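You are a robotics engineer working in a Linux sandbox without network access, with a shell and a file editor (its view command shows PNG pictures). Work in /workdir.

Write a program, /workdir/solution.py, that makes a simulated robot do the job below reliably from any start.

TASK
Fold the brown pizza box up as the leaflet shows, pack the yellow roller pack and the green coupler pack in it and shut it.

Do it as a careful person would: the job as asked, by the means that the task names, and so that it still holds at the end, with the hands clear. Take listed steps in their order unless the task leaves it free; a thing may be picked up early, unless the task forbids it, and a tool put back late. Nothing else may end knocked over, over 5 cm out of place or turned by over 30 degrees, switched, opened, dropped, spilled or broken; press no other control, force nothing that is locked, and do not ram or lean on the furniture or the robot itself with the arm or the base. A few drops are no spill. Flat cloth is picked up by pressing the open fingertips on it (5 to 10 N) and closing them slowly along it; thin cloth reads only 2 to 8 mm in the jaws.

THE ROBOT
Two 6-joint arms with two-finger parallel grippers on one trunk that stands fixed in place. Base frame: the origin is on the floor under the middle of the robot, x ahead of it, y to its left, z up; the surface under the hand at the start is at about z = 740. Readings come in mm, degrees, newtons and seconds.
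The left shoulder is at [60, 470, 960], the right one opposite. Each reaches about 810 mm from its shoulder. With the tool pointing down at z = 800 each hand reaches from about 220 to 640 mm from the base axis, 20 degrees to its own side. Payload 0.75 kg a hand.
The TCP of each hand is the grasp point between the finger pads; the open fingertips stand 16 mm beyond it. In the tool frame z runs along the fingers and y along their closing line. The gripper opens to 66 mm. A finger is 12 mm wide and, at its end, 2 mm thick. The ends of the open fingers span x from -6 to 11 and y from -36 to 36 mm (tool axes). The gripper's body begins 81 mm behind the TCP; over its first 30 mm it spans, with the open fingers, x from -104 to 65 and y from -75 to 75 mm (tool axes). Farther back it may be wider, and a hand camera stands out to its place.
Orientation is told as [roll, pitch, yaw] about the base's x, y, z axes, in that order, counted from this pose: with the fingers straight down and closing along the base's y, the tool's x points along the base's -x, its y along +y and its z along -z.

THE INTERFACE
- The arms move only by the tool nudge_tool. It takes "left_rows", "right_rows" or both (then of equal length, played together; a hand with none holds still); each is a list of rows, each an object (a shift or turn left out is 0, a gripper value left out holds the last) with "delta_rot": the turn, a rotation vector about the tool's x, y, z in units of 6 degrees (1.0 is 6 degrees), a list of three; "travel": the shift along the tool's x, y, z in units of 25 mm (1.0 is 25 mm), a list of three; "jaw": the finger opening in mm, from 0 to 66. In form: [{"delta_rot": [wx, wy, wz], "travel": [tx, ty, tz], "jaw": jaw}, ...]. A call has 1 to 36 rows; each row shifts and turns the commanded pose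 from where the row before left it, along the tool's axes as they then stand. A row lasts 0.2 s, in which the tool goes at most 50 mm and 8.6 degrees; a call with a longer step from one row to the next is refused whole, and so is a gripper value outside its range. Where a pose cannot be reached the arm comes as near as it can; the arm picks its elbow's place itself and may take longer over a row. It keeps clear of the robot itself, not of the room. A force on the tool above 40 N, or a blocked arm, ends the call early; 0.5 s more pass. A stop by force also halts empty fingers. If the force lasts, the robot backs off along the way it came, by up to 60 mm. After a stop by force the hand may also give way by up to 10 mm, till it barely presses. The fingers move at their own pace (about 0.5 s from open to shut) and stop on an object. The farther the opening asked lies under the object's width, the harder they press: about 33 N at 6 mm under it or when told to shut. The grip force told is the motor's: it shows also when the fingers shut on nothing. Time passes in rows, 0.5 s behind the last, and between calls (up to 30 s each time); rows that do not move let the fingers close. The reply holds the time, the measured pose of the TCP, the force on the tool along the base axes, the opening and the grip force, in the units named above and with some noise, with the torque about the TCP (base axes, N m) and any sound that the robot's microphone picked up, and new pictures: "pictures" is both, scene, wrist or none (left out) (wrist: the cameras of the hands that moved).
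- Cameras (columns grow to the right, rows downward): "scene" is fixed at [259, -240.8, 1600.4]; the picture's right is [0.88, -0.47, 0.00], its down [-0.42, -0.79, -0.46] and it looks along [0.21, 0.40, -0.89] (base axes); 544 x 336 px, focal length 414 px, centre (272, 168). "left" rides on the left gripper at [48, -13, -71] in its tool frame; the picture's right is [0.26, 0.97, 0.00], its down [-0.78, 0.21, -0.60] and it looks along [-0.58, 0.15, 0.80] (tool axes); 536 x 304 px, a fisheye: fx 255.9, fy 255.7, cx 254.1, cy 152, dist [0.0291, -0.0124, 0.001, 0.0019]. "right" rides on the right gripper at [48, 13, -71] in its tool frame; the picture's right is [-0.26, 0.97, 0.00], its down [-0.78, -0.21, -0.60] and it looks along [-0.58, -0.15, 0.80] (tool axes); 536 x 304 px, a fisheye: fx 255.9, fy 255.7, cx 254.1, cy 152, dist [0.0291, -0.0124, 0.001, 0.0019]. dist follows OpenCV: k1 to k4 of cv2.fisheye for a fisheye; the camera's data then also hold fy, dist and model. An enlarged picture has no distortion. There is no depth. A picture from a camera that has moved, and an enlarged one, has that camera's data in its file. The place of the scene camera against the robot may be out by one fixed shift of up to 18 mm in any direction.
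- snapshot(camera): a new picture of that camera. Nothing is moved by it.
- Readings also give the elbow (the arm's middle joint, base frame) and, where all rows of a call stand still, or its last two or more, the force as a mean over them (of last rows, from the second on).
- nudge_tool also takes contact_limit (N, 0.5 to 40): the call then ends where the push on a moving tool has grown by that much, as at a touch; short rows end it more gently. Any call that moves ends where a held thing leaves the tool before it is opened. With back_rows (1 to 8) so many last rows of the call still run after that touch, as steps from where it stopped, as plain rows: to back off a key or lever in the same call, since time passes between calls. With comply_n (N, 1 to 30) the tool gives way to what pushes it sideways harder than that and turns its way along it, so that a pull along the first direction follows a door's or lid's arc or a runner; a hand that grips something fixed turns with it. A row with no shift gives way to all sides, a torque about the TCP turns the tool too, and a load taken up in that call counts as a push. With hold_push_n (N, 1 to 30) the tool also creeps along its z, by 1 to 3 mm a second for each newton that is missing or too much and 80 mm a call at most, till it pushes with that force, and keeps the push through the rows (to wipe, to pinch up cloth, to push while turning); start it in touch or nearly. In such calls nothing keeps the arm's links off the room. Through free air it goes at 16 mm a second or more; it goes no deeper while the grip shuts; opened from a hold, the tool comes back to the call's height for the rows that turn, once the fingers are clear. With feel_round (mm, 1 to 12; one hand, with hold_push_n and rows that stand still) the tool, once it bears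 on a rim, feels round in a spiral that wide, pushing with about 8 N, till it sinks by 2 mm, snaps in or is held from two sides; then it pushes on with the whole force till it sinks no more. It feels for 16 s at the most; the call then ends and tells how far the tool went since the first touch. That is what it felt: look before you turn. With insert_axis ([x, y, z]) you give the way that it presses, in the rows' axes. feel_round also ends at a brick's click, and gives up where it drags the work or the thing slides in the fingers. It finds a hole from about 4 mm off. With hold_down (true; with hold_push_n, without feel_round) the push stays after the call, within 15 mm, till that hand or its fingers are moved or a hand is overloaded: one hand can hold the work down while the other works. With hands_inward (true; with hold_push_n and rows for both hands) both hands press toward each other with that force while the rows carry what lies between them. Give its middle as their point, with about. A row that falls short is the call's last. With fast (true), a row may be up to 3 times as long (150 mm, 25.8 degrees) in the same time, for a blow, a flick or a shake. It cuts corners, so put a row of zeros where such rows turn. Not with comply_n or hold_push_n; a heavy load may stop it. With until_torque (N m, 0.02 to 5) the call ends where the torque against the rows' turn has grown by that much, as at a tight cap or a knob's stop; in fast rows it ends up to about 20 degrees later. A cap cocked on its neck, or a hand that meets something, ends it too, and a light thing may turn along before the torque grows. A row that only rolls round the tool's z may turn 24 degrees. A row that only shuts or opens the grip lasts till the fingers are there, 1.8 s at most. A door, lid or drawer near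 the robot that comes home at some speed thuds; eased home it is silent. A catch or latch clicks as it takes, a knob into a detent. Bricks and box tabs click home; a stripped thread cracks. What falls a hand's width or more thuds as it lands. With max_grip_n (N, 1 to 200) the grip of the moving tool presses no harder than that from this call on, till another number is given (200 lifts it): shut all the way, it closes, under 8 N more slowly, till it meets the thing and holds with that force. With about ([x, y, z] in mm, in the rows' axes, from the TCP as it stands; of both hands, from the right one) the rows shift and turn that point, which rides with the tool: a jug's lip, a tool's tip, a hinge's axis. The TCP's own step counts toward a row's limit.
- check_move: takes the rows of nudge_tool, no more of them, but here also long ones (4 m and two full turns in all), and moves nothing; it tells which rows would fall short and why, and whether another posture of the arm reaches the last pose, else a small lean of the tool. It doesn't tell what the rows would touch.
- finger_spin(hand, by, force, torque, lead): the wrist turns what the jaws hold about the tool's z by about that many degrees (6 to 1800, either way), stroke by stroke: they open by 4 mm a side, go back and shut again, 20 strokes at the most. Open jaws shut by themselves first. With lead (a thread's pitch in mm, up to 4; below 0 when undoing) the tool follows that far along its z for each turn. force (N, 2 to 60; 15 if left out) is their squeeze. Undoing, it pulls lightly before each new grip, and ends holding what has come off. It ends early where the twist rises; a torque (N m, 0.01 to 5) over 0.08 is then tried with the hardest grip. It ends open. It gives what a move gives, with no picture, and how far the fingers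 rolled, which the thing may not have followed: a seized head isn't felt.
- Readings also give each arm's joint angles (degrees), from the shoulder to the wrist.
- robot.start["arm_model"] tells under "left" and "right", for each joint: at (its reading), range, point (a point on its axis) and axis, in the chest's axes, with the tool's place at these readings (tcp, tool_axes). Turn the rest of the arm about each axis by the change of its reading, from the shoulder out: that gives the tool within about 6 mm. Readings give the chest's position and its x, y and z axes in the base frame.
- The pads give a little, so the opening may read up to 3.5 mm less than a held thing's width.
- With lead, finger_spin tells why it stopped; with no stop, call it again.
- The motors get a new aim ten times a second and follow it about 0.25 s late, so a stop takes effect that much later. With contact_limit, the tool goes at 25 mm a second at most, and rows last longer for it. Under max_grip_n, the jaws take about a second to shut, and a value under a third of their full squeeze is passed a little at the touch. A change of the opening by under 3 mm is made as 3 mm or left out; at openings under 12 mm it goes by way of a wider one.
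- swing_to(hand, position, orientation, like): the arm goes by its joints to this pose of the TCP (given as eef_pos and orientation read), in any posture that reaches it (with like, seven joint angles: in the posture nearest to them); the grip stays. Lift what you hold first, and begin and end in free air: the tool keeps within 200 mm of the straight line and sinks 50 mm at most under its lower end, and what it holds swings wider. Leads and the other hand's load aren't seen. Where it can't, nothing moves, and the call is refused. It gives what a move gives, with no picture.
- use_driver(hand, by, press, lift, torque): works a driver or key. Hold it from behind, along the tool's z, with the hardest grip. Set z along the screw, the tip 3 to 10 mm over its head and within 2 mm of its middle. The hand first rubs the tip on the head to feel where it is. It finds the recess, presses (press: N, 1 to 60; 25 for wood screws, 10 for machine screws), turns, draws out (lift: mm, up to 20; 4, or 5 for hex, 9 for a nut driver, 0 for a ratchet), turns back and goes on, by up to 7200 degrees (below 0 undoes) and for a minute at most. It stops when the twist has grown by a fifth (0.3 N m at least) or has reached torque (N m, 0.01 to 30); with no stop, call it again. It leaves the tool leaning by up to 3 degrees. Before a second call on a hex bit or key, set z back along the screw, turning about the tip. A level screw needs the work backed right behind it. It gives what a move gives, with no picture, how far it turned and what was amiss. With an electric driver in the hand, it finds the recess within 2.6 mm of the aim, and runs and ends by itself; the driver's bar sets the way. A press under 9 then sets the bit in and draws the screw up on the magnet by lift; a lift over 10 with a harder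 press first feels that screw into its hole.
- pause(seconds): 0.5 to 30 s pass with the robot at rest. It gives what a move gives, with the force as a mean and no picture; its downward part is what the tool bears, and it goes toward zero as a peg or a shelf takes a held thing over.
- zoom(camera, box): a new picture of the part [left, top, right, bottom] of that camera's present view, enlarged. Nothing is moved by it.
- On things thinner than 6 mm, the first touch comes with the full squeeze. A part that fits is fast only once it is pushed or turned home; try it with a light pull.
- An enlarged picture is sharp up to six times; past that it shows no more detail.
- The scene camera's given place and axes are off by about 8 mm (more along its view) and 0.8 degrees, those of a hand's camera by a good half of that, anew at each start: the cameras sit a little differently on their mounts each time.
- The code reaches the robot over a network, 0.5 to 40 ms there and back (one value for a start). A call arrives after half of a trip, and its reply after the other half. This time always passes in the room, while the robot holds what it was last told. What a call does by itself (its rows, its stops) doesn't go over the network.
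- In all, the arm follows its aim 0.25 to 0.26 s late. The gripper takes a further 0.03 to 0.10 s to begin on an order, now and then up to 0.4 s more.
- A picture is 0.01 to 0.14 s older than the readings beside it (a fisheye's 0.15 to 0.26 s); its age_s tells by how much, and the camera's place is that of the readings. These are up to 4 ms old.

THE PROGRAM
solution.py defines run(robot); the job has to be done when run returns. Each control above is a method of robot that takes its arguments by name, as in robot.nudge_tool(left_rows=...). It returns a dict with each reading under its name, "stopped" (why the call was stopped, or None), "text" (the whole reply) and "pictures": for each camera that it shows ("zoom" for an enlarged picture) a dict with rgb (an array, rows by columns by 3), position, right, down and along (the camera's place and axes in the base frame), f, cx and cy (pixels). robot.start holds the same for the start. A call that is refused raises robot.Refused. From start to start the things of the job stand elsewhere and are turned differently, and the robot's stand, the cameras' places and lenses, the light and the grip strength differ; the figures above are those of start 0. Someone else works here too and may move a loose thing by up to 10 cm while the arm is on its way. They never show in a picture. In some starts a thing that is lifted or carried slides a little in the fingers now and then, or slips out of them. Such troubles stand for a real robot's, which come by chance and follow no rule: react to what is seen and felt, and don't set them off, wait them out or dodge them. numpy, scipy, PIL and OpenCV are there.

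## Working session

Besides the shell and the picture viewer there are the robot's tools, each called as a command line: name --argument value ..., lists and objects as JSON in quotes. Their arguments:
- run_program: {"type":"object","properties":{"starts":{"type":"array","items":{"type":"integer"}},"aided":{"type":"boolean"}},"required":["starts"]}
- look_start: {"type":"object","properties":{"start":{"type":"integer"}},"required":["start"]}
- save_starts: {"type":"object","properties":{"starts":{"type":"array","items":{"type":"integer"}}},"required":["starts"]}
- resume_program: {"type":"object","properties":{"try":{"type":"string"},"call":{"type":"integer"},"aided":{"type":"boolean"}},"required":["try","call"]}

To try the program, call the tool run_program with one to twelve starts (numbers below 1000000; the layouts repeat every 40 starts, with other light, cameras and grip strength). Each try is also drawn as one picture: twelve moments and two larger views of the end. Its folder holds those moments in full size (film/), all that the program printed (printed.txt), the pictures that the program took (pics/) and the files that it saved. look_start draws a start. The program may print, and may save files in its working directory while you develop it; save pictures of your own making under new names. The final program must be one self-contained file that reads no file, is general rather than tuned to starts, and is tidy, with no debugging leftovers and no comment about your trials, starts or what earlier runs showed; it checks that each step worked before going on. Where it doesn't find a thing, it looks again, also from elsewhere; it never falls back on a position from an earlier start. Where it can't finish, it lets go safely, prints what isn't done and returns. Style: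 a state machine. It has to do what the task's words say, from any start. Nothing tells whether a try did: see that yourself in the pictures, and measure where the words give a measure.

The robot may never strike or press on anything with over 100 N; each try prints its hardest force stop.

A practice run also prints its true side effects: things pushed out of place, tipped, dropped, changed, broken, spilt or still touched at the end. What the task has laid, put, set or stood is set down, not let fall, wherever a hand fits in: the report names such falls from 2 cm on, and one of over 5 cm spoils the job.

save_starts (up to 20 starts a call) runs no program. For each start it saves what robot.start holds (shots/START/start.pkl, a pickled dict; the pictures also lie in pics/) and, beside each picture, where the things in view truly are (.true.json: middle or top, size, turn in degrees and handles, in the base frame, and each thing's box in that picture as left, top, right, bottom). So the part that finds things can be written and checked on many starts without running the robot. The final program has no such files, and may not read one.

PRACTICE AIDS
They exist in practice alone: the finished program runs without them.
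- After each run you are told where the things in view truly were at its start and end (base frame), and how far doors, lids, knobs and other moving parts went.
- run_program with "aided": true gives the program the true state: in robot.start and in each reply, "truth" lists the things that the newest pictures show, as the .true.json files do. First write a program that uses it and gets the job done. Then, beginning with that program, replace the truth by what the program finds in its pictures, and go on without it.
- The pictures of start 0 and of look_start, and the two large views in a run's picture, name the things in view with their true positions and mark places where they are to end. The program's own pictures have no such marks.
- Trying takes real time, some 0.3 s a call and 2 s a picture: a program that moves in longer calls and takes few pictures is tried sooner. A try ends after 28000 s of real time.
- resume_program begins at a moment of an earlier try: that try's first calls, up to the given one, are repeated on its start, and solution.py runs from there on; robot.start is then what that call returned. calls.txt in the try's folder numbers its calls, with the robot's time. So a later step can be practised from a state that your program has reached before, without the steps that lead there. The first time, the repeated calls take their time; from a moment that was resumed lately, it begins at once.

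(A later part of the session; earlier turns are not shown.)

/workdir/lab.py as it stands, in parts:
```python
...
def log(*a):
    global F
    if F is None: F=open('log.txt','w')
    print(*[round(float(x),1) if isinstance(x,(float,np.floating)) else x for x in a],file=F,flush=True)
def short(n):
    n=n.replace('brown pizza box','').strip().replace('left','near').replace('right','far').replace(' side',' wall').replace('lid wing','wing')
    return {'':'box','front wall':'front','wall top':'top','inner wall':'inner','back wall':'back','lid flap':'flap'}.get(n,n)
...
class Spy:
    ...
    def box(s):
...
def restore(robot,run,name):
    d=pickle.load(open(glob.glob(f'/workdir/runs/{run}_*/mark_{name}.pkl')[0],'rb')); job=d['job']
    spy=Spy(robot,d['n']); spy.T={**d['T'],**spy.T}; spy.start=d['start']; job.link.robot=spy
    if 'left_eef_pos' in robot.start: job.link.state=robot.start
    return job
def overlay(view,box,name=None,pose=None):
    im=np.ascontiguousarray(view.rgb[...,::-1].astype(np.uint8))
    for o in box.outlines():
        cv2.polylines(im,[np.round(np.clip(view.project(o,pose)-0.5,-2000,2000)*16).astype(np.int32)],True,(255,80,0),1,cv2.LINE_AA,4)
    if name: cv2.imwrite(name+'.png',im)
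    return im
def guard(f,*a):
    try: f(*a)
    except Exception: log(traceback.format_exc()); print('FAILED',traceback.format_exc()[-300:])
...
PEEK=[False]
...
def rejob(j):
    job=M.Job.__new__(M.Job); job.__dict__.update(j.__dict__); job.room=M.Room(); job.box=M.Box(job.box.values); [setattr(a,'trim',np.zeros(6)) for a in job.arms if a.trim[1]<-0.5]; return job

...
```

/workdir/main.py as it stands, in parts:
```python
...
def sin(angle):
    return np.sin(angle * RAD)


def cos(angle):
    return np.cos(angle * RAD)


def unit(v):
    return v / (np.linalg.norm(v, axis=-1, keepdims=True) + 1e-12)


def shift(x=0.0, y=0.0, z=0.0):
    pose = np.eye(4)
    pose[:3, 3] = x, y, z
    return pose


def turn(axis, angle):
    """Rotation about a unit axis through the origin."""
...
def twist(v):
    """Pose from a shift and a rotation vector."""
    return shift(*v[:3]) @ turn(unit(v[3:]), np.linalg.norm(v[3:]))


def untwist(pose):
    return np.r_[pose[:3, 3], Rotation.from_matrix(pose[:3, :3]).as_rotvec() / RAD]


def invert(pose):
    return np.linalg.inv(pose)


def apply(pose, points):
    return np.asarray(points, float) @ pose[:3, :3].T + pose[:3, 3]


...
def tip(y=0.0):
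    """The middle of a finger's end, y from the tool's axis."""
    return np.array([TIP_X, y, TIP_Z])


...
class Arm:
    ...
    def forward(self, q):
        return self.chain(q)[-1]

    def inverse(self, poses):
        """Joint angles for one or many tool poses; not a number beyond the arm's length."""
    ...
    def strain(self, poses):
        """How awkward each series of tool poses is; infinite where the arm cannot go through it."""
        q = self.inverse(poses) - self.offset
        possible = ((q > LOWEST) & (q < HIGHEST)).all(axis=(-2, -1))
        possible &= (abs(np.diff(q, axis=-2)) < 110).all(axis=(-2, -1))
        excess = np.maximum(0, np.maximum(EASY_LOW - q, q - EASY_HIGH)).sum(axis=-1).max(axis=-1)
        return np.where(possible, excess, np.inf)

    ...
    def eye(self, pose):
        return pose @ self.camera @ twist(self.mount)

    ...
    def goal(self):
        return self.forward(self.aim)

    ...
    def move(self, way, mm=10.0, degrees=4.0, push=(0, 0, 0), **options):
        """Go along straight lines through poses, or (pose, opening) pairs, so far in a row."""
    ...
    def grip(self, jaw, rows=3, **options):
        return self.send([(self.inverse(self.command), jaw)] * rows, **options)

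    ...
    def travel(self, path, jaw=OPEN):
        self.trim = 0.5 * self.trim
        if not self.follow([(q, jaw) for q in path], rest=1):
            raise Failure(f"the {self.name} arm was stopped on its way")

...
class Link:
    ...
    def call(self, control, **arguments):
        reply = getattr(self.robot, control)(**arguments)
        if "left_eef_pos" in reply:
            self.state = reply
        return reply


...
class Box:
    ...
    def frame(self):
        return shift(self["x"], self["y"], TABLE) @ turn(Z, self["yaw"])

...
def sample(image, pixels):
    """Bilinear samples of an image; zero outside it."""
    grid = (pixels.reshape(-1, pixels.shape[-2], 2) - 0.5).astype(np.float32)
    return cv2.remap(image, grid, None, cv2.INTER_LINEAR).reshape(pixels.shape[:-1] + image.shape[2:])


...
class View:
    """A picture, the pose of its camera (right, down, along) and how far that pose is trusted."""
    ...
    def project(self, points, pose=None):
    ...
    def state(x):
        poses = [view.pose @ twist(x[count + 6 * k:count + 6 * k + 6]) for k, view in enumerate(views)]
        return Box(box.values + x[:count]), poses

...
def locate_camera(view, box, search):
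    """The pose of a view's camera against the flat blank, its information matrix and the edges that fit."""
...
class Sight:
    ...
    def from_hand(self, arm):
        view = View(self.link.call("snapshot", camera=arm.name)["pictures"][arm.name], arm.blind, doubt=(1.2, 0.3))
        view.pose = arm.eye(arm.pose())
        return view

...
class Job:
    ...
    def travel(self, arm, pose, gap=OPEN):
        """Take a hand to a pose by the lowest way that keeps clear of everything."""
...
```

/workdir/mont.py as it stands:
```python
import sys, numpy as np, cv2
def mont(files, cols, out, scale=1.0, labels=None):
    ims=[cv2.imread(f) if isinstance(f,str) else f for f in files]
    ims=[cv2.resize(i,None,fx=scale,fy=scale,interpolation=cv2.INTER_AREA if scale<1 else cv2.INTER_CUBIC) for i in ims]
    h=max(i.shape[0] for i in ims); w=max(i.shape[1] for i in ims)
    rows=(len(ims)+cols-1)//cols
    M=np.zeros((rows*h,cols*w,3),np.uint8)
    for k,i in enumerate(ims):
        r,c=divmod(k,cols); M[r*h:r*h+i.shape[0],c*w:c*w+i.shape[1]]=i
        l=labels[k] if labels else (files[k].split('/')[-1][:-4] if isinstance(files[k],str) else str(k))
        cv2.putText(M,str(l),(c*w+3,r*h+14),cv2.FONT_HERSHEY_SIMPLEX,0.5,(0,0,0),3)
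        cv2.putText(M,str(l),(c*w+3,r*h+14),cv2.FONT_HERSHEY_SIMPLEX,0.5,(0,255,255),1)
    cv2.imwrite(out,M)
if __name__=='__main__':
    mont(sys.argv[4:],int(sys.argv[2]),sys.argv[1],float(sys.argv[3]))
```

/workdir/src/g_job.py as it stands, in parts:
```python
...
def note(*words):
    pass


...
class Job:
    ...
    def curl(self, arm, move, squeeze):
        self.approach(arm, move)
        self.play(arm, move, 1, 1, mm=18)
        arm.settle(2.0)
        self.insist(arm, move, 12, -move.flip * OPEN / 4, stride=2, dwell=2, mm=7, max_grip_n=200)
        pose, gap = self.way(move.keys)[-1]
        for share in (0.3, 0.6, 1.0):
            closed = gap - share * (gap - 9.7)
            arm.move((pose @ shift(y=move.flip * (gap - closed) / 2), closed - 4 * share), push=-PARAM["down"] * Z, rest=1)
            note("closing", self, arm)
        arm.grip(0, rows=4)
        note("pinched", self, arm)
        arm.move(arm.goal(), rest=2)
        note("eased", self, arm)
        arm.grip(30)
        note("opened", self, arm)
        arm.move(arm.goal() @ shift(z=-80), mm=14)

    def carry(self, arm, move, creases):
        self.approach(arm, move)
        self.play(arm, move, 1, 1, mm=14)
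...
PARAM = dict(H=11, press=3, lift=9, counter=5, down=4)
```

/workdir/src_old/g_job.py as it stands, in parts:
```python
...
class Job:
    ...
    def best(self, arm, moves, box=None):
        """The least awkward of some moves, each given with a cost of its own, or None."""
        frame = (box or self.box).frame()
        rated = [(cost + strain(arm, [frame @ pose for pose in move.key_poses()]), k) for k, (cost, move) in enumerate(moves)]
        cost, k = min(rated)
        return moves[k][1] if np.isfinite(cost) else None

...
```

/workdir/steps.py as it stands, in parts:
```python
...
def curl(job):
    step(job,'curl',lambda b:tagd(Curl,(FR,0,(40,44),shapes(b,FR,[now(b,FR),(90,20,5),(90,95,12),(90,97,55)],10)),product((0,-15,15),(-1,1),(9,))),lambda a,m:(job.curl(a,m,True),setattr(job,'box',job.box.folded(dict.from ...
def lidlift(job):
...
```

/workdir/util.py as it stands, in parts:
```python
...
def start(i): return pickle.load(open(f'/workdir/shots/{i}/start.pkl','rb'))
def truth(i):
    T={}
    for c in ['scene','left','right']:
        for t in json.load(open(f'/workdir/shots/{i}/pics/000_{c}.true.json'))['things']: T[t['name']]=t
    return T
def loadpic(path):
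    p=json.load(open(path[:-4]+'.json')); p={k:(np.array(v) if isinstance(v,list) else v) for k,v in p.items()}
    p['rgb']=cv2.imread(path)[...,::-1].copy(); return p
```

resume_program --try "041_start6" --call 440 --aided true

```text
start 6: the program ran to its end; ended at 741 s after 69 calls; force stops 0; side effects: none; picture: runs/042_start6/film.png
truly, at the start (base frame, mm): brown pizza box middle [380.0, 126.0, 741.0], turned -5.0 degrees; yellow roller pack middle [556.0, -203.0, 757.0], turned 99.0 degrees; brown pizza box inside top [381.0, 128.0, 743.0], turned -5.0 degrees; green coupler pack middle [447.0, -221.0, 757.0], turned 99.0 degrees; brown pizza box back wall middle [390.0, 234.0, 741.0], turned to -0.0 degrees (shut 90.0, open 0.0); brown pizza box left back ear middle [272.0, 244.0, 741.0], turned to 0.0 degrees (shut 90.0, open 0.0); brown pizza box left side middle [263.0, 136.0, 741.0], turned to -0.0 degrees (shut 90.0, open 0.0); brown pizza box right back ear middle [507.0, 224.0, 741.0], turned to 0.0 degrees (shut 90.0, open 0.0); brown pizza box right side middle [498.0, 117.0, 741.0], turned to 0.0 degrees (shut 90.0, open 0.0); brown pizza box lid middle [398.0, 337.0, 741.0], turned to 0.0 degrees (shut 90.0, open 0.0); brown pizza box front wall middle [371.0, 19.0, 741.0], turned to -0.0 degrees (shut 90.0, open 0.0); brown pizza box left lid wing middle [291.0, 349.0, 741.0], turned to 0.0 degrees (shut 90.0, open 0.0); brown pizza box left front ear middle [254.0, 29.0, 741.0], turned to -0.0 degrees (shut 90.0, open 0.0); brown pizza box right lid wing middle [506.0, 331.0, 741.0], turned to 0.0 degrees (shut 90.0, open 0.0); brown pizza box wall top middle [369.0, -11.0, 741.0], turned to -0.0 degrees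 (shut 90.0, open 0.0); brown pizza box right front ear middle [489.0, 9.0, 741.0], turned to -0.0 degrees (shut 90.0, open 0.0)
truly, at the end (base frame, mm): brown pizza box middle [343.0, 69.0, 741.0], turned -5.0 degrees; yellow roller pack middle [556.0, -203.0, 757.0], turned 99.0 degrees; brown pizza box inside top [343.0, 70.0, 743.0], turned -5.0 degrees; green coupler pack middle [447.0, -221.0, 757.0], turned 99.0 degrees; brown pizza box lid flap middle [367.0, 365.0, 816.0], turned to 1.4 degrees (shut 90.0, open 0.0); brown pizza box left lid wing middle [253.0, 284.0, 783.0], turned to 0.0 degrees (shut 90.0, open 0.0)
truly, parts that move: brown pizza box back wall turns from 90 (shut) to 0 (open) degrees: -0 at the start, -0 to 43 on the way, 16.8 at the end; brown pizza box left back ear turns from 90 (shut) to 0 (open) degrees: 0 at the start, 0 to 86.1 on the way, 84.8 at the end; brown pizza box left side turns from 90 (shut) to 0 (open) degrees: -0 at the start, -0 to 90.2 on the way, 89.5 at the end; brown pizza box right back ear turns from 90 (shut) to 0 (open) degrees: 0 at the start, 0 to 86.3 on the way, 85.4 at the end; brown pizza box right side turns from 90 (shut) to 0 (open) degrees: 0 at the start, 0 to 90.2 on the way, 89.7 at the end; brown pizza box lid turns from 90 (shut) to 0 (open) degrees: 0 at the start, 0 to 15.1 on the way, 2.6 at the end; brown pizza box front wall turns from 90 (shut) to 0 (open) degrees: -0 at the start, -0 to 90.6 on the way, 89.7 at the end; brown pizza box left lid wing turns from 90 (shut) to 0 (open) degrees: 0 at the start, 0 to 0 on the way, 0 at the end
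```

```bash
cd /workdir && cat $(ls -d runs/* | tail -1)/log.txt | cut -c1-250 | tail -60
```

```text
== seat t 652.0
plan 0.0 [342.3  65.9  -4.8] right 0 crowd 0.0 hold None None
  447 press e [ 1 -1  2] g 65 F 15 5 | front=90 top=70 inner=108
["right joints allow a turn about the tool's z of: [200.0, -150.0]", 'chest position: [-0.4, 0.0, 960.1]', 'chest axes: [[1.0, 0.0, 0.0002], [0.0, 1.0, 0.0], [-0.0002, 0.0, 1.0]]']
  449 press e [ 1 -1  2] g 65 F 19 10 | front=90 top=70 inner=108
["right joints allow a turn about the tool's z of: [200.0, -150.0]", 'chest position: [-0.4, 0.0, 960.1]', 'chest axes: [[1.0, 0.0, 0.0002], [0.0, 1.0, 0.0001], [-0.0002, -0.0001, 1.0]]']
  451 press e [ 1 -1  2] g 65 F 25 15 | front=90 top=70 inner=108
["right joints allow a turn about the tool's z of: [200.0, -150.0]", 'chest position: [-0.5, 0.0, 960.1]', 'chest axes: [[1.0, 0.0, 0.0003], [0.0, 1.0, 0.0], [-0.0003, 0.0, 1.0]]']
  453 press e [ 1 -1  2] g 65 F 32 20 | front=90 top=70 inner=108
["right joints allow a turn about the tool's z of: [200.0, -150.0]", 'chest position: [-0.5, 0.0, 960.1]', 'chest axes: [[1.0, 0.0, 0.0003], [0.0, 1.0, 0.0], [-0.0003, 0.0, 1.0]]']
  455 press e [ 1 -1  2] g 65 F 33 25 | front=90 top=70 inner=108
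["right joints allow a turn about the tool's z of: [200.0, -150.0]", 'chest position: [-0.5, 0.0, 960.1]', 'chest axes: [[1.0, 0.0, 0.0004], [0.0, 1.0, 0.0], [-0.0004, 0.0, 1.0]]']
459 look [342.4  65.3  -4.8] err [ 0.4 -1.7 -0.8] fit 132 front=91±1.1 top=68±18.2 inner=124±19.5 | front=90 top=70 inner=108 FW=90 FFE=90 FBE=85 NW=90 NFE=90 NBE=85
MARK seat 459 t 674.3
== lidlift t 674.3
plan 6.8 [342.4  65.3  -4.8] left (0, 28, 1) crowd 0.0 hold [ 0. 25.] 18.0
467 look [342.7  66.1  -4.8] err [ 0.5 -1.3 -0.7] fit 89  | front=90 top=70 inner=108 FW=90 FFE=90 FBE=85 NW=90 NFE=90 NBE=85
  474 down e [1 0 0] g 66 F 11 | back=0.0 lid=-0.0 flap=0.0
  476 edge e [1 1 0] g 66 F 12 | back=0.0 lid=-0.0 flap=0.0
  478 rock e [2 2 1] g 66 F 21 | back=0.7 lid=0.7 flap=0.0
  480 yaw e [2 0 0] g 66 F 13 | back=0.7 lid=0.7 flap=0.0
  482 up e [2 0 0] g 66 F 10 | back=1.2 lid=2.1 flap=0.0
  484 insist e [0 0 0] g 66 F 9 [3, 2, 14] 0.0 | back=4.5 lid=4.8 flap=0.1
  486 insist e [1 2 0] g 60 F 7 [6, 4, 25] 0.4 | back=8.1 lid=7.5 flap=1.0
  488 insist e [2 0 3] g 47 F 7 [16, 9, 27] 0.7 | back=17 lid=14 flap=2.7
  490 insist e [2 1 0] g 36 F 6 [25, 13, 28] -0.8 | back=29 lid=15 flap=3.0
  492 insist e [1 2 1] g 30 F 5 [35, 18, 30] -0.6 | back=42 lid=15 flap=2.9
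  494 insist e [1 0 2] g 30 F 6 [35, 18, 30] -0.1 | back=43 lid=15 flap=2.9
  496 insist e [2 0 3] g 30 F 5 [35, 18, 30] -0.4 | back=43 lid=15 flap=2.9
  498 insist e [2 0 3] g 30 F 3 [35, 18, 30] -0.9 | back=43 lid=15 flap=2.9
  500 insist e [2 0 4] g 30 F 4 [35, 18, 30] -1.5 | back=43 lid=15 flap=2.9
  502 insist e [1 1 3] g 30 F 6 [35, 18, 30] -2.3 | back=43 lid=15 flap=2.9
509 look [343.2  66.6  -5.2] err [ 0.2 -2.4 -0.2] fit 129 back=13±1.2 lid=7±1.7 flap=-1±1.1 | front=90 top=70 inner=107 back=17 lid=2.6 FW=90 FFE=90 FBE=85 NW=90 NFE=90 NBE=85
MARK lidlift 509 t 741.1
```

```bash
cd /workdir && grep -h "!" runs/*/log.txt runs/*/printed.txt 2>/dev/null | cut -c1-160 | sed 's/[0-9.-]\+/N/g' | sort | uniq -c | sort -rn | head -20; grep -il "click\|sound\|heard" runs/*/*.txt | head; ls runs/00[1-5]*/ | head -60
```

```text
     19   ! N nudge_tool stops so far: N, the hardest at N N
      2   ! N ["right hand out of reach, approached as far as the arm can: row N (row N: the arm would meet the robot's body; short by N mm and N degrees)"]
      1   ! N nudge_tool the right wrist leant on something, up to N N
      1   ! N nudge_tool stops so far: N, the hardest at N N | stopped in row N (left hand): the force on the tool passed its limit at N N (the readings are from af
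      1   ! N nudge_tool stopped in row N (right hand): the force on the tool passed its limit at N N (the readings are from after the stop); the commanded pose is n
      1   ! N nudge_tool right hand out of reach, approached as far as the arm can: row N (row N: the arm can't take that pose from this posture; short by N mm and 
      1   ! N ['left hand out of reach, approached as far as the arm can: row N (row N: joint N at its end (N is at the shoulder); short by N mm and N degrees)']
      1   ! N ["left hand out of reach, approached as far as the arm can: row N (row N: the arm can't take that pose from this posture; short by N mm and N degrees
runs/003_start6/:
calls.txt
film
film.png
pics
printed.txt
solution.py

runs/004_start6/:
calls.txt
film
film.png
pics
printed.txt
solution.py

runs/005_start6/:
calls.txt
film
film.png
log.txt
pics
printed.txt
rec.pkl
solution.py
```

```bash
cd /workdir && cat >> steps.py <<'E'
def inspect(job,arm,target,toward,name,dist=130,pitch=45,size=70):
    """look at a box-frame point from a direction (compass, box frame)"""
    fr=job.box.frame(); d=apply(turn(Z,toward),[cos(pitch),0,sin(pitch)]); best=None
    for roll in (0,20,-20,40,-40):
        cam=np.eye(4); z=-d; x=unit(np.cross(z,Z)); cam[:3,:3]=np.c_[x,np.cross(z,x),z]; cam[:3,3]=np.array(target)+dist*d
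        pose=fr@cam@turn(Z,roll)@invert(arm.camera@twist(arm.mount)); c=arm.strain(pose[None])
        if best is None or c<best[0]: best=(c,pose)
    log('inspect',best[0],apply(invert(fr)@best[1],tip()))
    job.travel(arm,best[1]); v=job.sight.from_hand(arm); u,w=v.project(apply(fr,target)); overlay(v,job.box,name+'_all')
    r=job.link.call('zoom',camera=arm.name,box=[u-size*1.76,w-size,u+size*1.76,w+size]); cv2.imwrite(name+'.png',r['pictures']['zoom']['rgb'][...,::-1])
E
cat > solution.py <<'E'
import sys; sys.path.insert(0,'/workdir')
from steps import *
def run(robot): guard(body,robot)
def body(robot):
    job=rejob(restore(robot,'042','seat')); PEEK[0]=True
    inspect(job,job.arms[0],(50,-73,3),90,'a',150,45,45)
    inspect(job,job.arms[0],(-50,-73,3),110,'b',150,45,45)
    log(job.link.state['text'])
E
python3 -c "import steps"
```

```text
(no output)
```

resume_program --try "042_start6" --call 459 --aided true

```text
start 6: the program ran to its end; ended at 680 s after 1 calls; force stops 1, the hardest at 49 N; side effects: spares box back is still touched; spares box right back ear is still touched; picture: runs/043_start6/film.png
truly, at the start (base frame, mm): brown pizza box middle [380.0, 126.0, 741.0], turned -5.0 degrees; yellow roller pack middle [556.0, -203.0, 757.0], turned 99.0 degrees; brown pizza box inside top [381.0, 128.0, 743.0], turned -5.0 degrees; green coupler pack middle [447.0, -221.0, 757.0], turned 99.0 degrees; brown pizza box back wall middle [390.0, 234.0, 741.0], turned to -0.0 degrees (shut 90.0, open 0.0); brown pizza box left back ear middle [272.0, 244.0, 741.0], turned to 0.0 degrees (shut 90.0, open 0.0); brown pizza box left side middle [263.0, 136.0, 741.0], turned to -0.0 degrees (shut 90.0, open 0.0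); brown pizza box right back ear middle [507.0, 224.0, 741.0], turned to 0.0 degrees (shut 90.0, open 0.0); brown pizza box right side middle [498.0, 117.0, 741.0], turned to 0.0 degrees (shut 90.0, open 0.0); brown pizza box lid middle [398.0, 337.0, 741.0], turned to 0.0 degrees (shut 90.0, open 0.0); brown pizza box front wall middle [371.0, 19.0, 741.0], turned to -0.0 degrees (shut 90.0, open 0.0); brown pizza box left lid wing middle [291.0, 349.0, 741.0], turned to 0.0 degrees (shut 90.0, open 0.0); brown pizza box left front ear middle [254.0, 29.0, 741.0], turned to -0.0 degrees (shut 90.0, open 0.0); brown pizza box right lid wing middle [506.0, 331.0, 741.0], turned to 0.0 degrees (shut 90.0, open 0.0); brown pizza box wall top middle [369.0, -11.0, 741.0], turned to -0.0 degrees (shut 90.0, open 0.0); brown pizza box right front ear middle [489.0, 9.0, 741.0], turned to -0.0 degrees (shut 90.0, open 0.0)
truly, at the end (base frame, mm): brown pizza box middle [340.0, 59.0, 741.0], turned -5.0 degrees; yellow roller pack middle [556.0, -203.0, 757.0], turned 99.0 degrees; brown pizza box inside top [340.0, 61.0, 743.0], turned -5.0 degrees; green coupler pack middle [447.0, -221.0, 757.0], turned 99.0 degrees; brown pizza box right side middle [431.0, 51.0, 768.0], turned to 90.2 degrees (shut 90.0, open 0.0); brown pizza box wall top middle [332.0, -19.0, 796.0], turned to 70.0 degrees (shut 90.0, open 0.0); brown pizza box inner wall middle [333.0, -15.0, 771.0], turned to 107.8 degrees (shut 90.0, open 0.0); brown pizza box front wall middle [332.0, -22.0, 768.0], turned to 89.7 degrees (shut 90.0, open 0.0); brown pizza box right back ear middle [409.0, 131.0, 768.0], turned to 89.6 degrees (shut 90.0, open 0.0); brown pizza box left side middle [249.0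, 68.0, 768.0], turned to 90.2 degrees (shut 90.0, open 0.0); brown pizza box left back ear middle [285.0, 146.0, 768.0], turned to 84.7 degrees (shut 90.0, open 0.0); brown pizza box back wall middle [350.0, 167.0, 741.0], turned to 0.0 degrees (shut 90.0, open 0.0); brown pizza box lid middle [359.0, 270.0, 742.0], turned to 0.0 degrees (shut 90.0, open 0.0); brown pizza box right lid wing middle [467.0, 263.0, 742.0], turned to 0.1 degrees (shut 90.0, open 0.0); small plywood board middle [502.0, -212.0, 744.0], turned 99.0 degrees; brown pizza box left lid wing middle [253.0, 283.0, 742.0], turned to 0.0 degrees (shut 90.0, open 0.0)
truly, parts that move: brown pizza box back wall turns from 90 (shut) to 0 (open) degrees: -0 at the start, -0 to -0 on the way, 0 at the end; brown pizza box left back ear turns from 90 (shut) to 0 (open) degrees: 0 at the start, 0 to 84.8 on the way, 84.7 at the end; brown pizza box left side turns from 90 (shut) to 0 (open) degrees: -0 at the start, -0 to 90.2 on the way, 90.2 at the end; brown pizza box right back ear turns from 90 (shut) to 0 (open) degrees: 0 at the start, 0 to 89.6 on the way, 89.6 at the end; brown pizza box right side turns from 90 (shut) to 0 (open) degrees: 0 at the start, 0 to 90.2 on the way, 90.2 at the end; brown pizza box lid turns from 90 (shut) to 0 (open) degrees: 0 at the start, 0 to 0 on the way, 0 at the end; brown pizza box front wall turns from 90 (shut) to 0 (open) degrees: -0 at the start, -0 to 89.8 on the way, 89.7 at the end; brown pizza box left lid wing turns from 90 (shut) to 0 (open) degrees: 0 at the start, 0 to 0 on the way, 0 at the end
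FAILED 1259, in travel
    arm.travel(max(tried, key=lambda item: item[0])[1], gap)
    ~~~~~~~~~~^^^^^^^^^^^^^^^^^^^^^^^^^^^^^^^^^^^^^^^^^^^^^^
  File "/workdir/main.py", line 332, in travel
    raise Failure(f"the {self.name} arm was stopped on its way")
main.Failure: the left arm was stopped on its way
```

```bash
cd /workdir && R=$(ls -d runs/* | tail -1); cut -c1-250 $R/log.txt | tail -30; python3 mont.py view/m.png 2 1 $R/a_all.png $R/a.png $R/b_all.png $R/b.png
```

```text
inspect 0.0 [ 49.7 -56.8  44.1]
  ! 460 nudge_tool stopped in row 24 (left hand): the force on the tool passed its limit at 49 N (the readings are from after the stop); the commanded pose is now the measured one
Traceback (most recent call last):
  File "/workdir/lab.py", line 59, in guard
    try: f(*a)
         ~^^^^
  File "solution.py", line 6, in body
    inspect(job,job.arms[0],(50,-73,3),90,'a',150,45,45)
    ~~~~~~~^^^^^^^^^^^^^^^^^^^^^^^^^^^^^^^^^^^^^^^^^^^^^
  File "/workdir/steps.py", line 75, in inspect
    job.travel(arm,best[1]); v=job.sight.from_hand(arm); u,w=v.project(apply(fr,target)); overlay(v,job.box,name+'_all')
    ~~~~~~~~~~^^^^^^^^^^^^^
  File "/workdir/main.py", line 1259, in travel
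    arm.travel(max(tried, key=lambda item: item[0])[1], gap)
    ~~~~~~~~~~^^^^^^^^^^^^^^^^^^^^^^^^^^^^^^^^^^^^^^^^^^^^^^
  File "/workdir/main.py", line 332, in travel
    raise Failure(f"the {self.name} arm was stopped on its way")
main.Failure: the left arm was stopped on its way
[ WARN:0@0.008] global loadsave.cpp:275 findDecoder imread_('runs/043_start6/a_all.png'): can't open/read file: check file path/integrity
[ WARN:0@0.008] global loadsave.cpp:275 findDecoder imread_('runs/043_start6/a.png'): can't open/read file: check file path/integrity
[ WARN:0@0.008] global loadsave.cpp:275 findDecoder imread_('runs/043_start6/b_all.png'): can't open/read file: check file path/integrity
[ WARN:0@0.008] global loadsave.cpp:275 findDecoder imread_('runs/043_start6/b.png'): can't open/read file: check file path/integrity
Traceback (most recent call last):
  File "/workdir/mont.py", line 15, in <module>
    mont(sys.argv[4:],int(sys.argv[2]),sys.argv[1],float(sys.argv[3]))
    ~~~~^^^^^^^^^^^^^^^^^^^^^^^^^^^^^^^^^^^^^^^^^^^^^^^^^^^^^^^^^^^^^^
  File "/workdir/mont.py", line 4, in mont
    ims=[cv2.resize(i,None,fx=scale,fy=scale,interpolation=cv2.INTER_AREA if scale<1 else cv2.INTER_CUBIC) for i in ims]
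         ~~~~~~~~~~^^^^^^^^^^^^^^^^^^^^^^^^^^^^^^^^^^^^^^^^^^^^^^^^^^^^^^^^^^^^^^^^^^^^^^^^^^^^^^^^^^^^^^^
cv2.error: OpenCV(4.12.0) /io/opencv/modules/imgproc/src/resize.cpp:4208: error: (-215:Assertion failed) !ssize.empty() in function 'resize'
```

View /workdir/view/m.png

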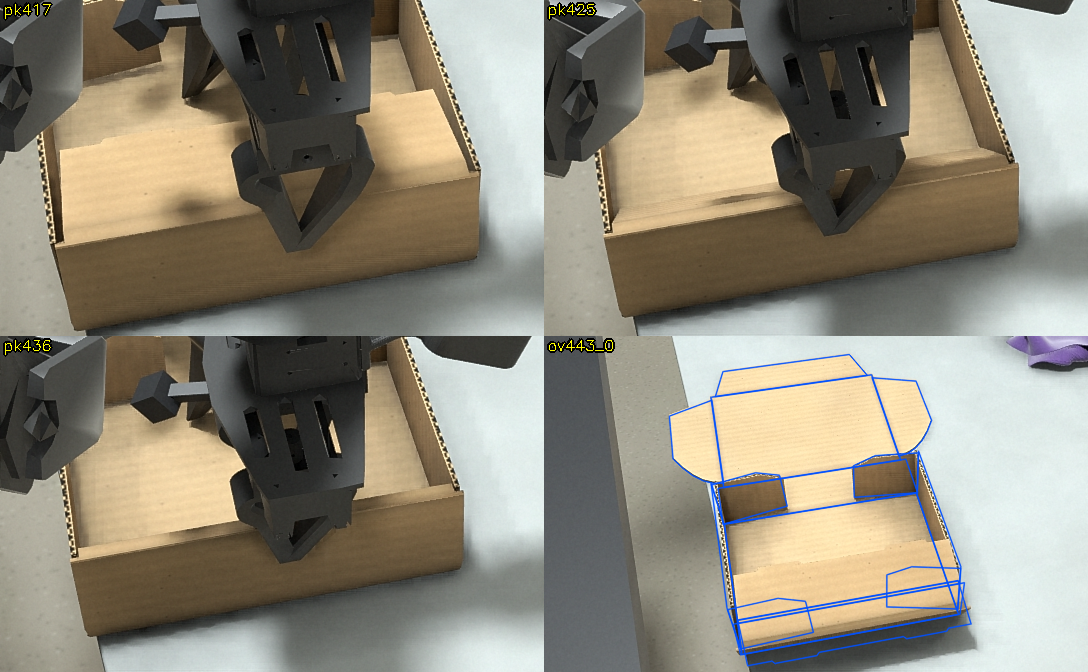

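```bash
cd /workdir && sed -i "s/90,'a',150,45,45/90,'a',195,60,32/; s/110,'b',150,45,45/100,'b',195,60,32/" solution.py
```

```text
(no output)
```

resume_program --try "042_start6" --call 459 --aided true

```text
start 6: the program ran to its end; ended at 682 s after 6 calls; force stops 0; side effects: none; picture: runs/044_start6/film.png
truly, at the start (base frame, mm): brown pizza box middle [380.0, 126.0, 741.0], turned -5.0 degrees; yellow roller pack middle [556.0, -203.0, 757.0], turned 99.0 degrees; brown pizza box inside top [381.0, 128.0, 743.0], turned -5.0 degrees; green coupler pack middle [447.0, -221.0, 757.0], turned 99.0 degrees; brown pizza box back wall middle [390.0, 234.0, 741.0], turned to -0.0 degrees (shut 90.0, open 0.0); brown pizza box left back ear middle [272.0, 244.0, 741.0], turned to 0.0 degrees (shut 90.0, open 0.0); brown pizza box left side middle [263.0, 136.0, 741.0], turned to -0.0 degrees (shut 90.0, open 0.0); brown pizza box right back ear middle [507.0, 224.0, 741.0], turned to 0.0 degrees (shut 90.0, open 0.0); brown pizza box right side middle [498.0, 117.0, 741.0], turned to 0.0 degrees (shut 90.0, open 0.0); brown pizza box lid middle [398.0, 337.0, 741.0], turned to 0.0 degrees (shut 90.0, open 0.0); brown pizza box front wall middle [371.0, 19.0, 741.0], turned to -0.0 degrees (shut 90.0, open 0.0); brown pizza box left lid wing middle [291.0, 349.0, 741.0], turned to 0.0 degrees (shut 90.0, open 0.0); brown pizza box left front ear middle [254.0, 29.0, 741.0], turned to -0.0 degrees (shut 90.0, open 0.0); brown pizza box right lid wing middle [506.0, 331.0, 741.0], turned to 0.0 degrees (shut 90.0, open 0.0); brown pizza box wall top middle [369.0, -11.0, 741.0], turned to -0.0 degrees (shut 90.0, open 0.0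); brown pizza box right front ear middle [489.0, 9.0, 741.0], turned to -0.0 degrees (shut 90.0, open 0.0)
truly, at the end (base frame, mm): brown pizza box middle [342.0, 67.0, 742.0], turned -4.0 degrees; yellow roller pack middle [556.0, -203.0, 757.0], turned 99.0 degrees; brown pizza box inside top [342.0, 69.0, 743.0], turned -4.0 degrees; green coupler pack middle [447.0, -221.0, 757.0], turned 99.0 degrees; brown pizza box left side middle [251.0, 74.0, 768.0], turned to 90.2 degrees (shut 90.0, open 0.0); brown pizza box left front ear middle [274.0, -7.0, 768.0], turned to 89.6 degrees (shut 90.0, open 0.0); brown pizza box wall top middle [336.0, -11.0, 796.0], turned to 70.0 degrees (shut 90.0, open 0.0); brown pizza box inner wall middle [337.0, -7.0, 771.0], turned to 107.8 degrees (shut 90.0, open 0.0); brown pizza box front wall middle [336.0, -15.0, 768.0], turned to 89.7 degrees (shut 90.0, open 0.0); brown pizza box left back ear middle [286.0, 152.0, 768.0], turned to 84.8 degrees (shut 90.0, open 0.0); brown pizza box right side middle [433.0, 60.0, 768.0], turned to 90.2 degrees (shut 90.0, open 0.0); brown pizza box right back ear middle [410.0, 143.0, 768.0], turned to 85.3 degrees (shut 90.0, open 0.0); brown pizza box back wall middle [350.0, 175.0, 742.0], turned to -0.0 degrees (shut 90.0, open 0.0); brown pizza box lid middle [358.0, 278.0, 741.0], turned to 0.0 degrees (shut 90.0, open 0.0); brown pizza box left lid wing middle [251.0, 289.0, 742.0], turned to 0.0 degrees (shut 90.0, open 0.0); brown pizza box right lid wing middle [465.0, 273.0, 742.0], turned to 0.0 degrees (shut 90.0, open 0.0)
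truly, parts that move: brown pizza box back wall turns from 90 (shut) to 0 (open) degrees: -0 at the start, -0 to -0 on the way, -0 at the end; brown pizza box left back ear turns from 90 (shut) to 0 (open) degrees: 0 at the start, 0 to 84.8 on the way, 84.8 at the end; brown pizza box left side turns from 90 (shut) to 0 (open) degrees: -0 at the start, -0 to 90.2 on the way, 90.2 at the end; brown pizza box right back ear turns from 90 (shut) to 0 (open) degrees: 0 at the start, 0 to 85.3 on the way, 85.3 at the end; brown pizza box right side turns from 90 (shut) to 0 (open) degrees: 0 at the start, 0 to 90.2 on the way, 90.2 at the end; brown pizza box lid turns from 90 (shut) to 0 (open) degrees: 0 at the start, 0 to 0 on the way, 0 at the end; brown pizza box front wall turns from 90 (shut) to 0 (open) degrees: -0 at the start, -0 to 89.7 on the way, 89.7 at the end; brown pizza box left lid wing turns from 90 (shut) to 0 (open) degrees: 0 at the start, 0 to 0 on the way, 0 at the end
```

```bash
cd /workdir && R=$(ls -d runs/* | tail -1); cut -c1-200 $R/log.txt | head -4; python3 mont.py view/m.png 2 1 $R/a_all.png $R/a.png $R/b_all.png $R/b.png 2>&1 | tail -1
```

```text
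inspect 0.0 [ 49.7 -45.5  85.9]
inspect 0.0 [-61.2 -46.   85.3]
time: 681.6
left_eef_pos: [284.0, 35.7, 833.4]
```

View /workdir/view/m.png

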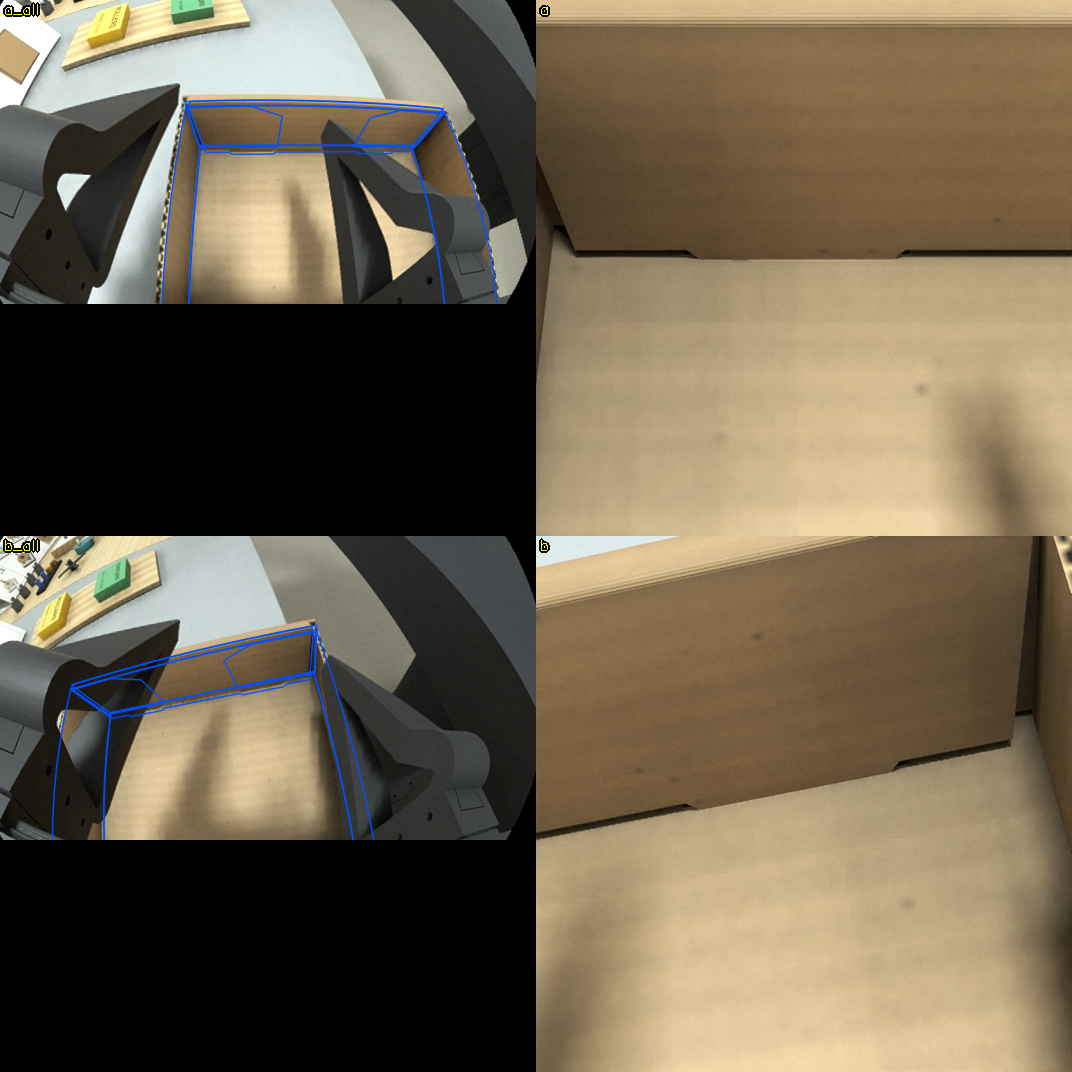

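```bash
cd /workdir && cat > t11.py <<'E'
from steps import *
import util,pickle
ims=[]
for i in range(40):
    s=util.start(i); T={short(t['name']):t for t in util.truth(i)} if isinstance(util.truth(i),list) else None
    if T is None: print(type(util.truth(i)), list(util.truth(i))[:5]); break
E
python3 t11.py; cat util.py; ls runs/016_start6/pics | head -40
```

```text
<class 'dict'> ['brown pizza box', 'yellow roller pack', 'brown pizza box inside', 'green coupler pack', 'brown pizza box left side']
import json, pickle, numpy as np, cv2
from mont import mont
def project(pic,P):
    P=np.asarray(P,float); d=P-np.asarray(pic['position'])
    x=d@np.asarray(pic['right']); y=d@np.asarray(pic['down']); z=d@np.asarray(pic['along'])
    if pic.get('model')=='fisheye':
        r=np.hypot(x,y)+1e-9; th=np.arctan2(r,z); k=pic['dist']
        td=th*(1+k[0]*th**2+k[1]*th**4+k[2]*th**6+k[3]*th**8)
        return np.stack([pic['cx']+pic['f']*td*x/r,pic['cy']+pic['fy']*td*y/r],-1)
    z=np.maximum(z,1e-3)
    return np.stack([pic['cx']+pic['f']*x/z,pic['cy']+pic['f']*y/z],-1)
def ortho(pic,z,x0=0,x1=800,y0=-500,y1=650,s=2.0):
    xs=np.arange(x1,x0,-s); ys=np.arange(y1,y0,-s)
    X,Y=np.meshgrid(xs,ys,indexing='ij')
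    uv=project(pic,np.stack([X,Y,np.full_like(X,z)],-1)).astype(np.float32)-0.5
    return cv2.remap(np.ascontiguousarray(pic['rgb'][...,::-1]),uv[...,0],uv[...,1],cv2.INTER_LINEAR)
def start(i): return pickle.load(open(f'/workdir/shots/{i}/start.pkl','rb'))
def truth(i):
    T={}
    for c in ['scene','left','right']:
        for t in json.load(open(f'/workdir/shots/{i}/pics/000_{c}.true.json'))['things']: T[t['name']]=t
    return T
def loadpic(path):
    p=json.load(open(path[:-4]+'.json')); p={k:(np.array(v) if isinstance(v,list) else v) for k,v in p.items()}
    p['rgb']=cv2.imread(path)[...,::-1].copy(); return p
000_left.json
000_left.png
000_right.json
000_right.png
000_scene.json
000_scene.png
003_scene.json
003_scene.png
005_left.json
005_left.png
008_left.json
008_left.png
010_left.json
010_left.png
013_left.json
013_left.png
016_left.json
016_left.png
018_left.json
018_left.png
021_left.json
021_left.png
023_left.json
023_left.png
026_left.json
026_left.png
028_left.json
028_left.png
031_left.json
031_left.png
035_right.json
035_right.png
038_right.json
038_right.png
040_right.json
040_right.png
043_right.json
043_right.png
045_right.json
045_right.png
```

```bash
cd /workdir && python3 mont.py view/m.png 3 1 runs/016_start6/pics/0{35,38,40,43,45}_right.png $(ls runs/016_start6/pics/*_right.png | tail -4)
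```

```text
(no output)
```

View /workdir/view/m.png

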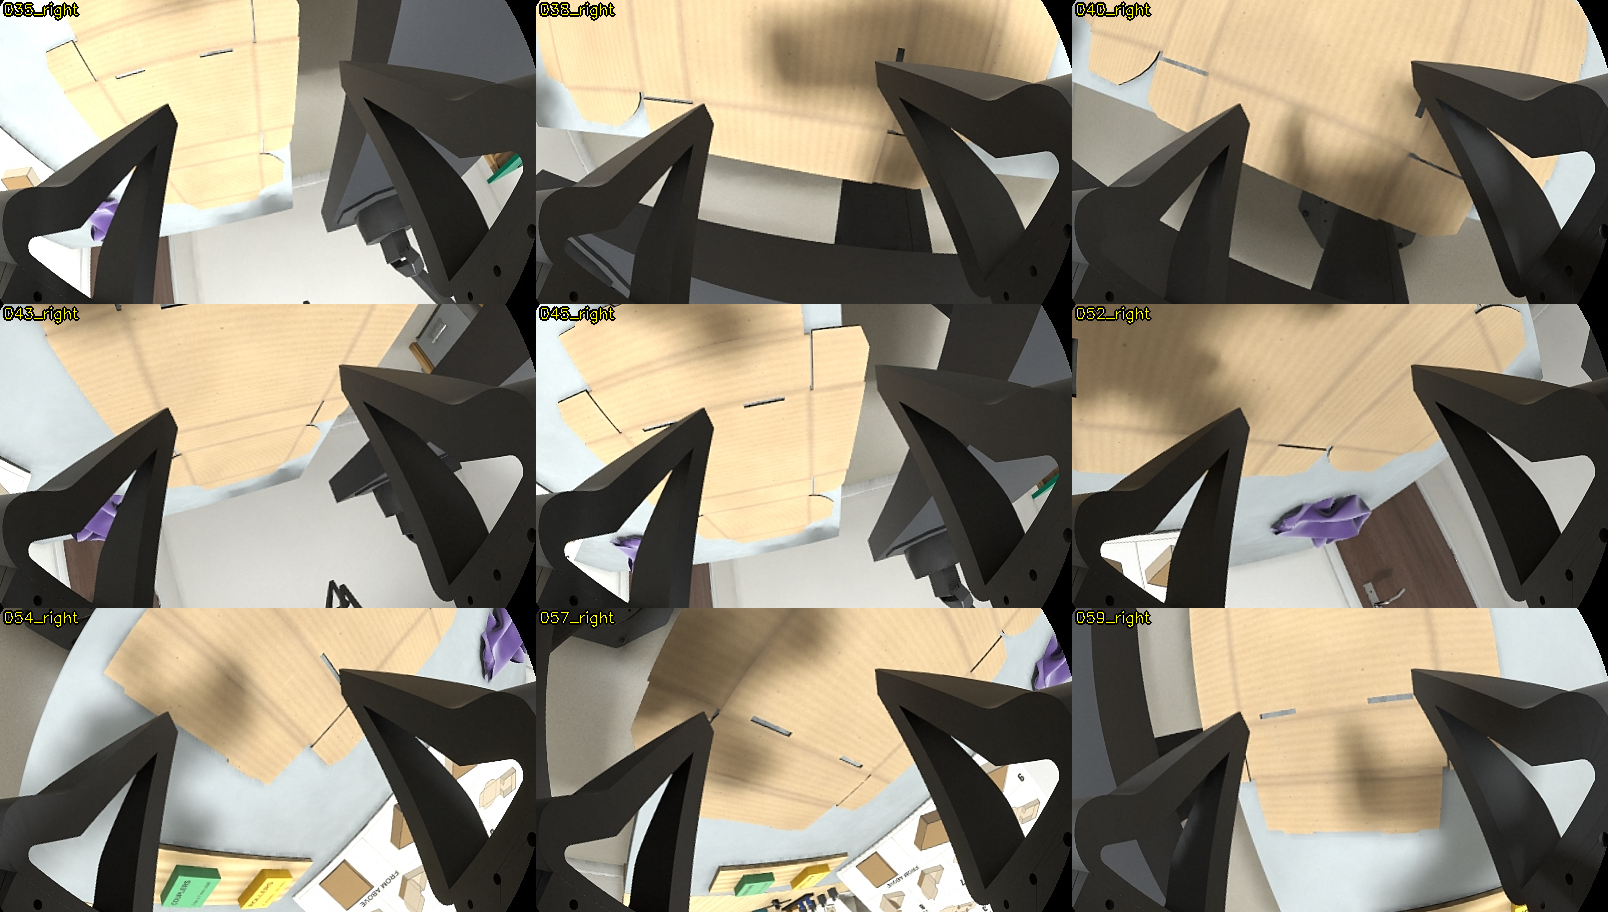

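```bash
cd /workdir && cat > t11.py <<'E'
from steps import *
import util,pickle,glob
d=pickle.load(open(glob.glob('/workdir/runs/016_*/mark_cal.pkl')[0],'rb')); job=rejob(d['job']); b=job.box; arm=job.arms[1]
outs=[]
for n in ('035','057','059','054'):
    p=util.loadpic(f'runs/016_start6/pics/{n}_right.png'); v=View(p,arm.blind,(20,5))
    tool=v.told@invert(arm.camera); q=arm.inverse(tool); v.pose=arm.eye(arm.forward(q+arm.offset))
    cam,info,fit=locate_camera(v,b,2); print(n,fit,untwist(invert(v.pose)@cam),apply(invert(b.frame()),cam[:3,3]))
    xs=np.arange(-100,100,0.2); ys=np.arange(-62,-98,-0.2); P=np.stack([*np.meshgrid(xs,ys),np.full((len(ys),len(xs)),3.0)],-1)
    im=sample(v.rgb,v.project(apply(b.frame(),P),cam))[...,::-1].astype(np.uint8).copy()
    for y in (-70,-75,-80,-85): r=int((-62-y)/0.2); im[r,::8]=(255,0,0); cv2.putText(im,str(y),(470,r+4),0,0.4,(255,0,0))
    outs.append(im)
cv2.imwrite('view/m.png',np.vstack(outs))
E
python3 t11.py
```

```text
035 152 [-2.6  0.  -1.6  0.1  0.1  0.2] [ -55.1 -232.1  244.5]
057 82 [-0.8  1.9  1.2  0.1  0.   0. ] [-150.8   -2.6  148.6]
059 71 [ 1.4  2.5  1.5 -0.1  0.1 -0.2] [ 56.3 -76.5 214. ]
054 66 [ 2.2  3.1  0.8  0.5 -0.4 -0.1] [ -78.1 -148.4  182.1]
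```

View /workdir/view/m.png

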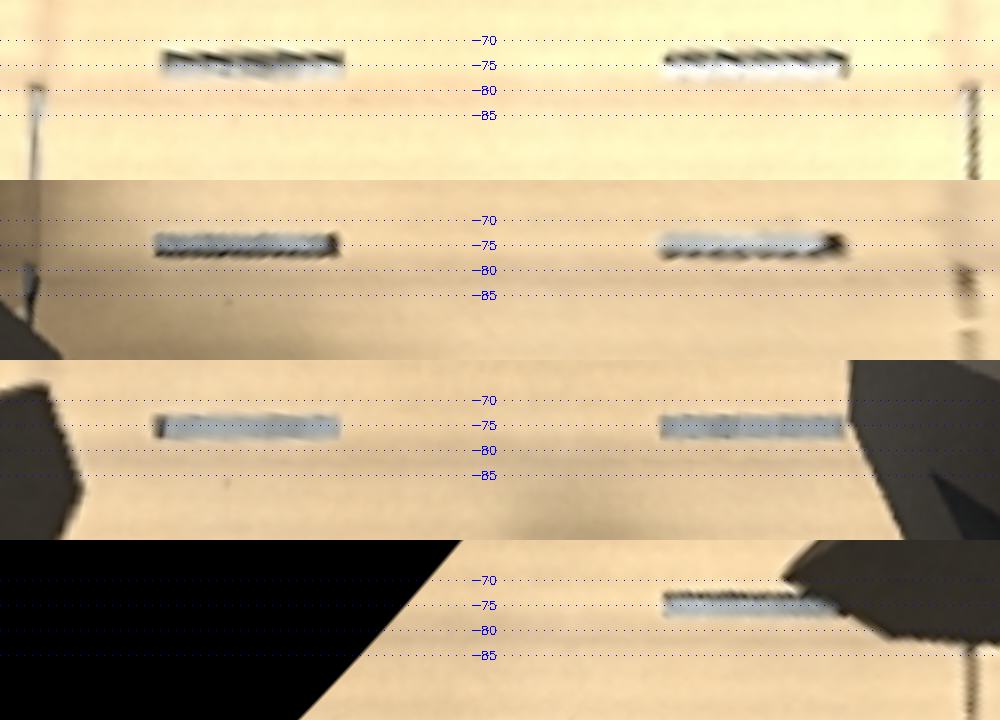

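```bash
cd /workdir && python3 - <<'E'
s=open('src/g_job.py').read()
old=s[s.index('        note("pinched", self, arm)'):s.index("        arm.grip(30)")]
new='''        note("pinched", self, arm)
        arm.grip(0, rows=3, max_grip_n=PARAM["pinch"])
        note("light", self, arm)
        for depth, push in ((2, 6), (4, 10), (6, 14), (8, 17), (8, 20)):
            arm.move(pose @ shift(y=move.flip * (gap - 9.7) / 2, z=depth), push=-push * Z, rest=1)
            note("drag", self, arm)
        arm.move(arm.goal(), rest=2, max_grip_n=200)
        note("eased", self, arm)
'''
s=s.replace(old,new).replace("down=4)","down=0, pinch=10)")
open('src/g_job.py','w').write(s)
E
sed -i 's/(-1,1),(9,))/(-1,1),(2,))/' steps.py
cat > solution.py <<'E'
import sys; sys.path.insert(0,'/workdir')
from steps import *
def run(robot): guard(body,robot)
def body(robot):
    job=rejob(restore(robot,'039','front')); PEEK[0]=True
    curl(job)
E
python3 -c "import steps"
```

```text
(no output)
```

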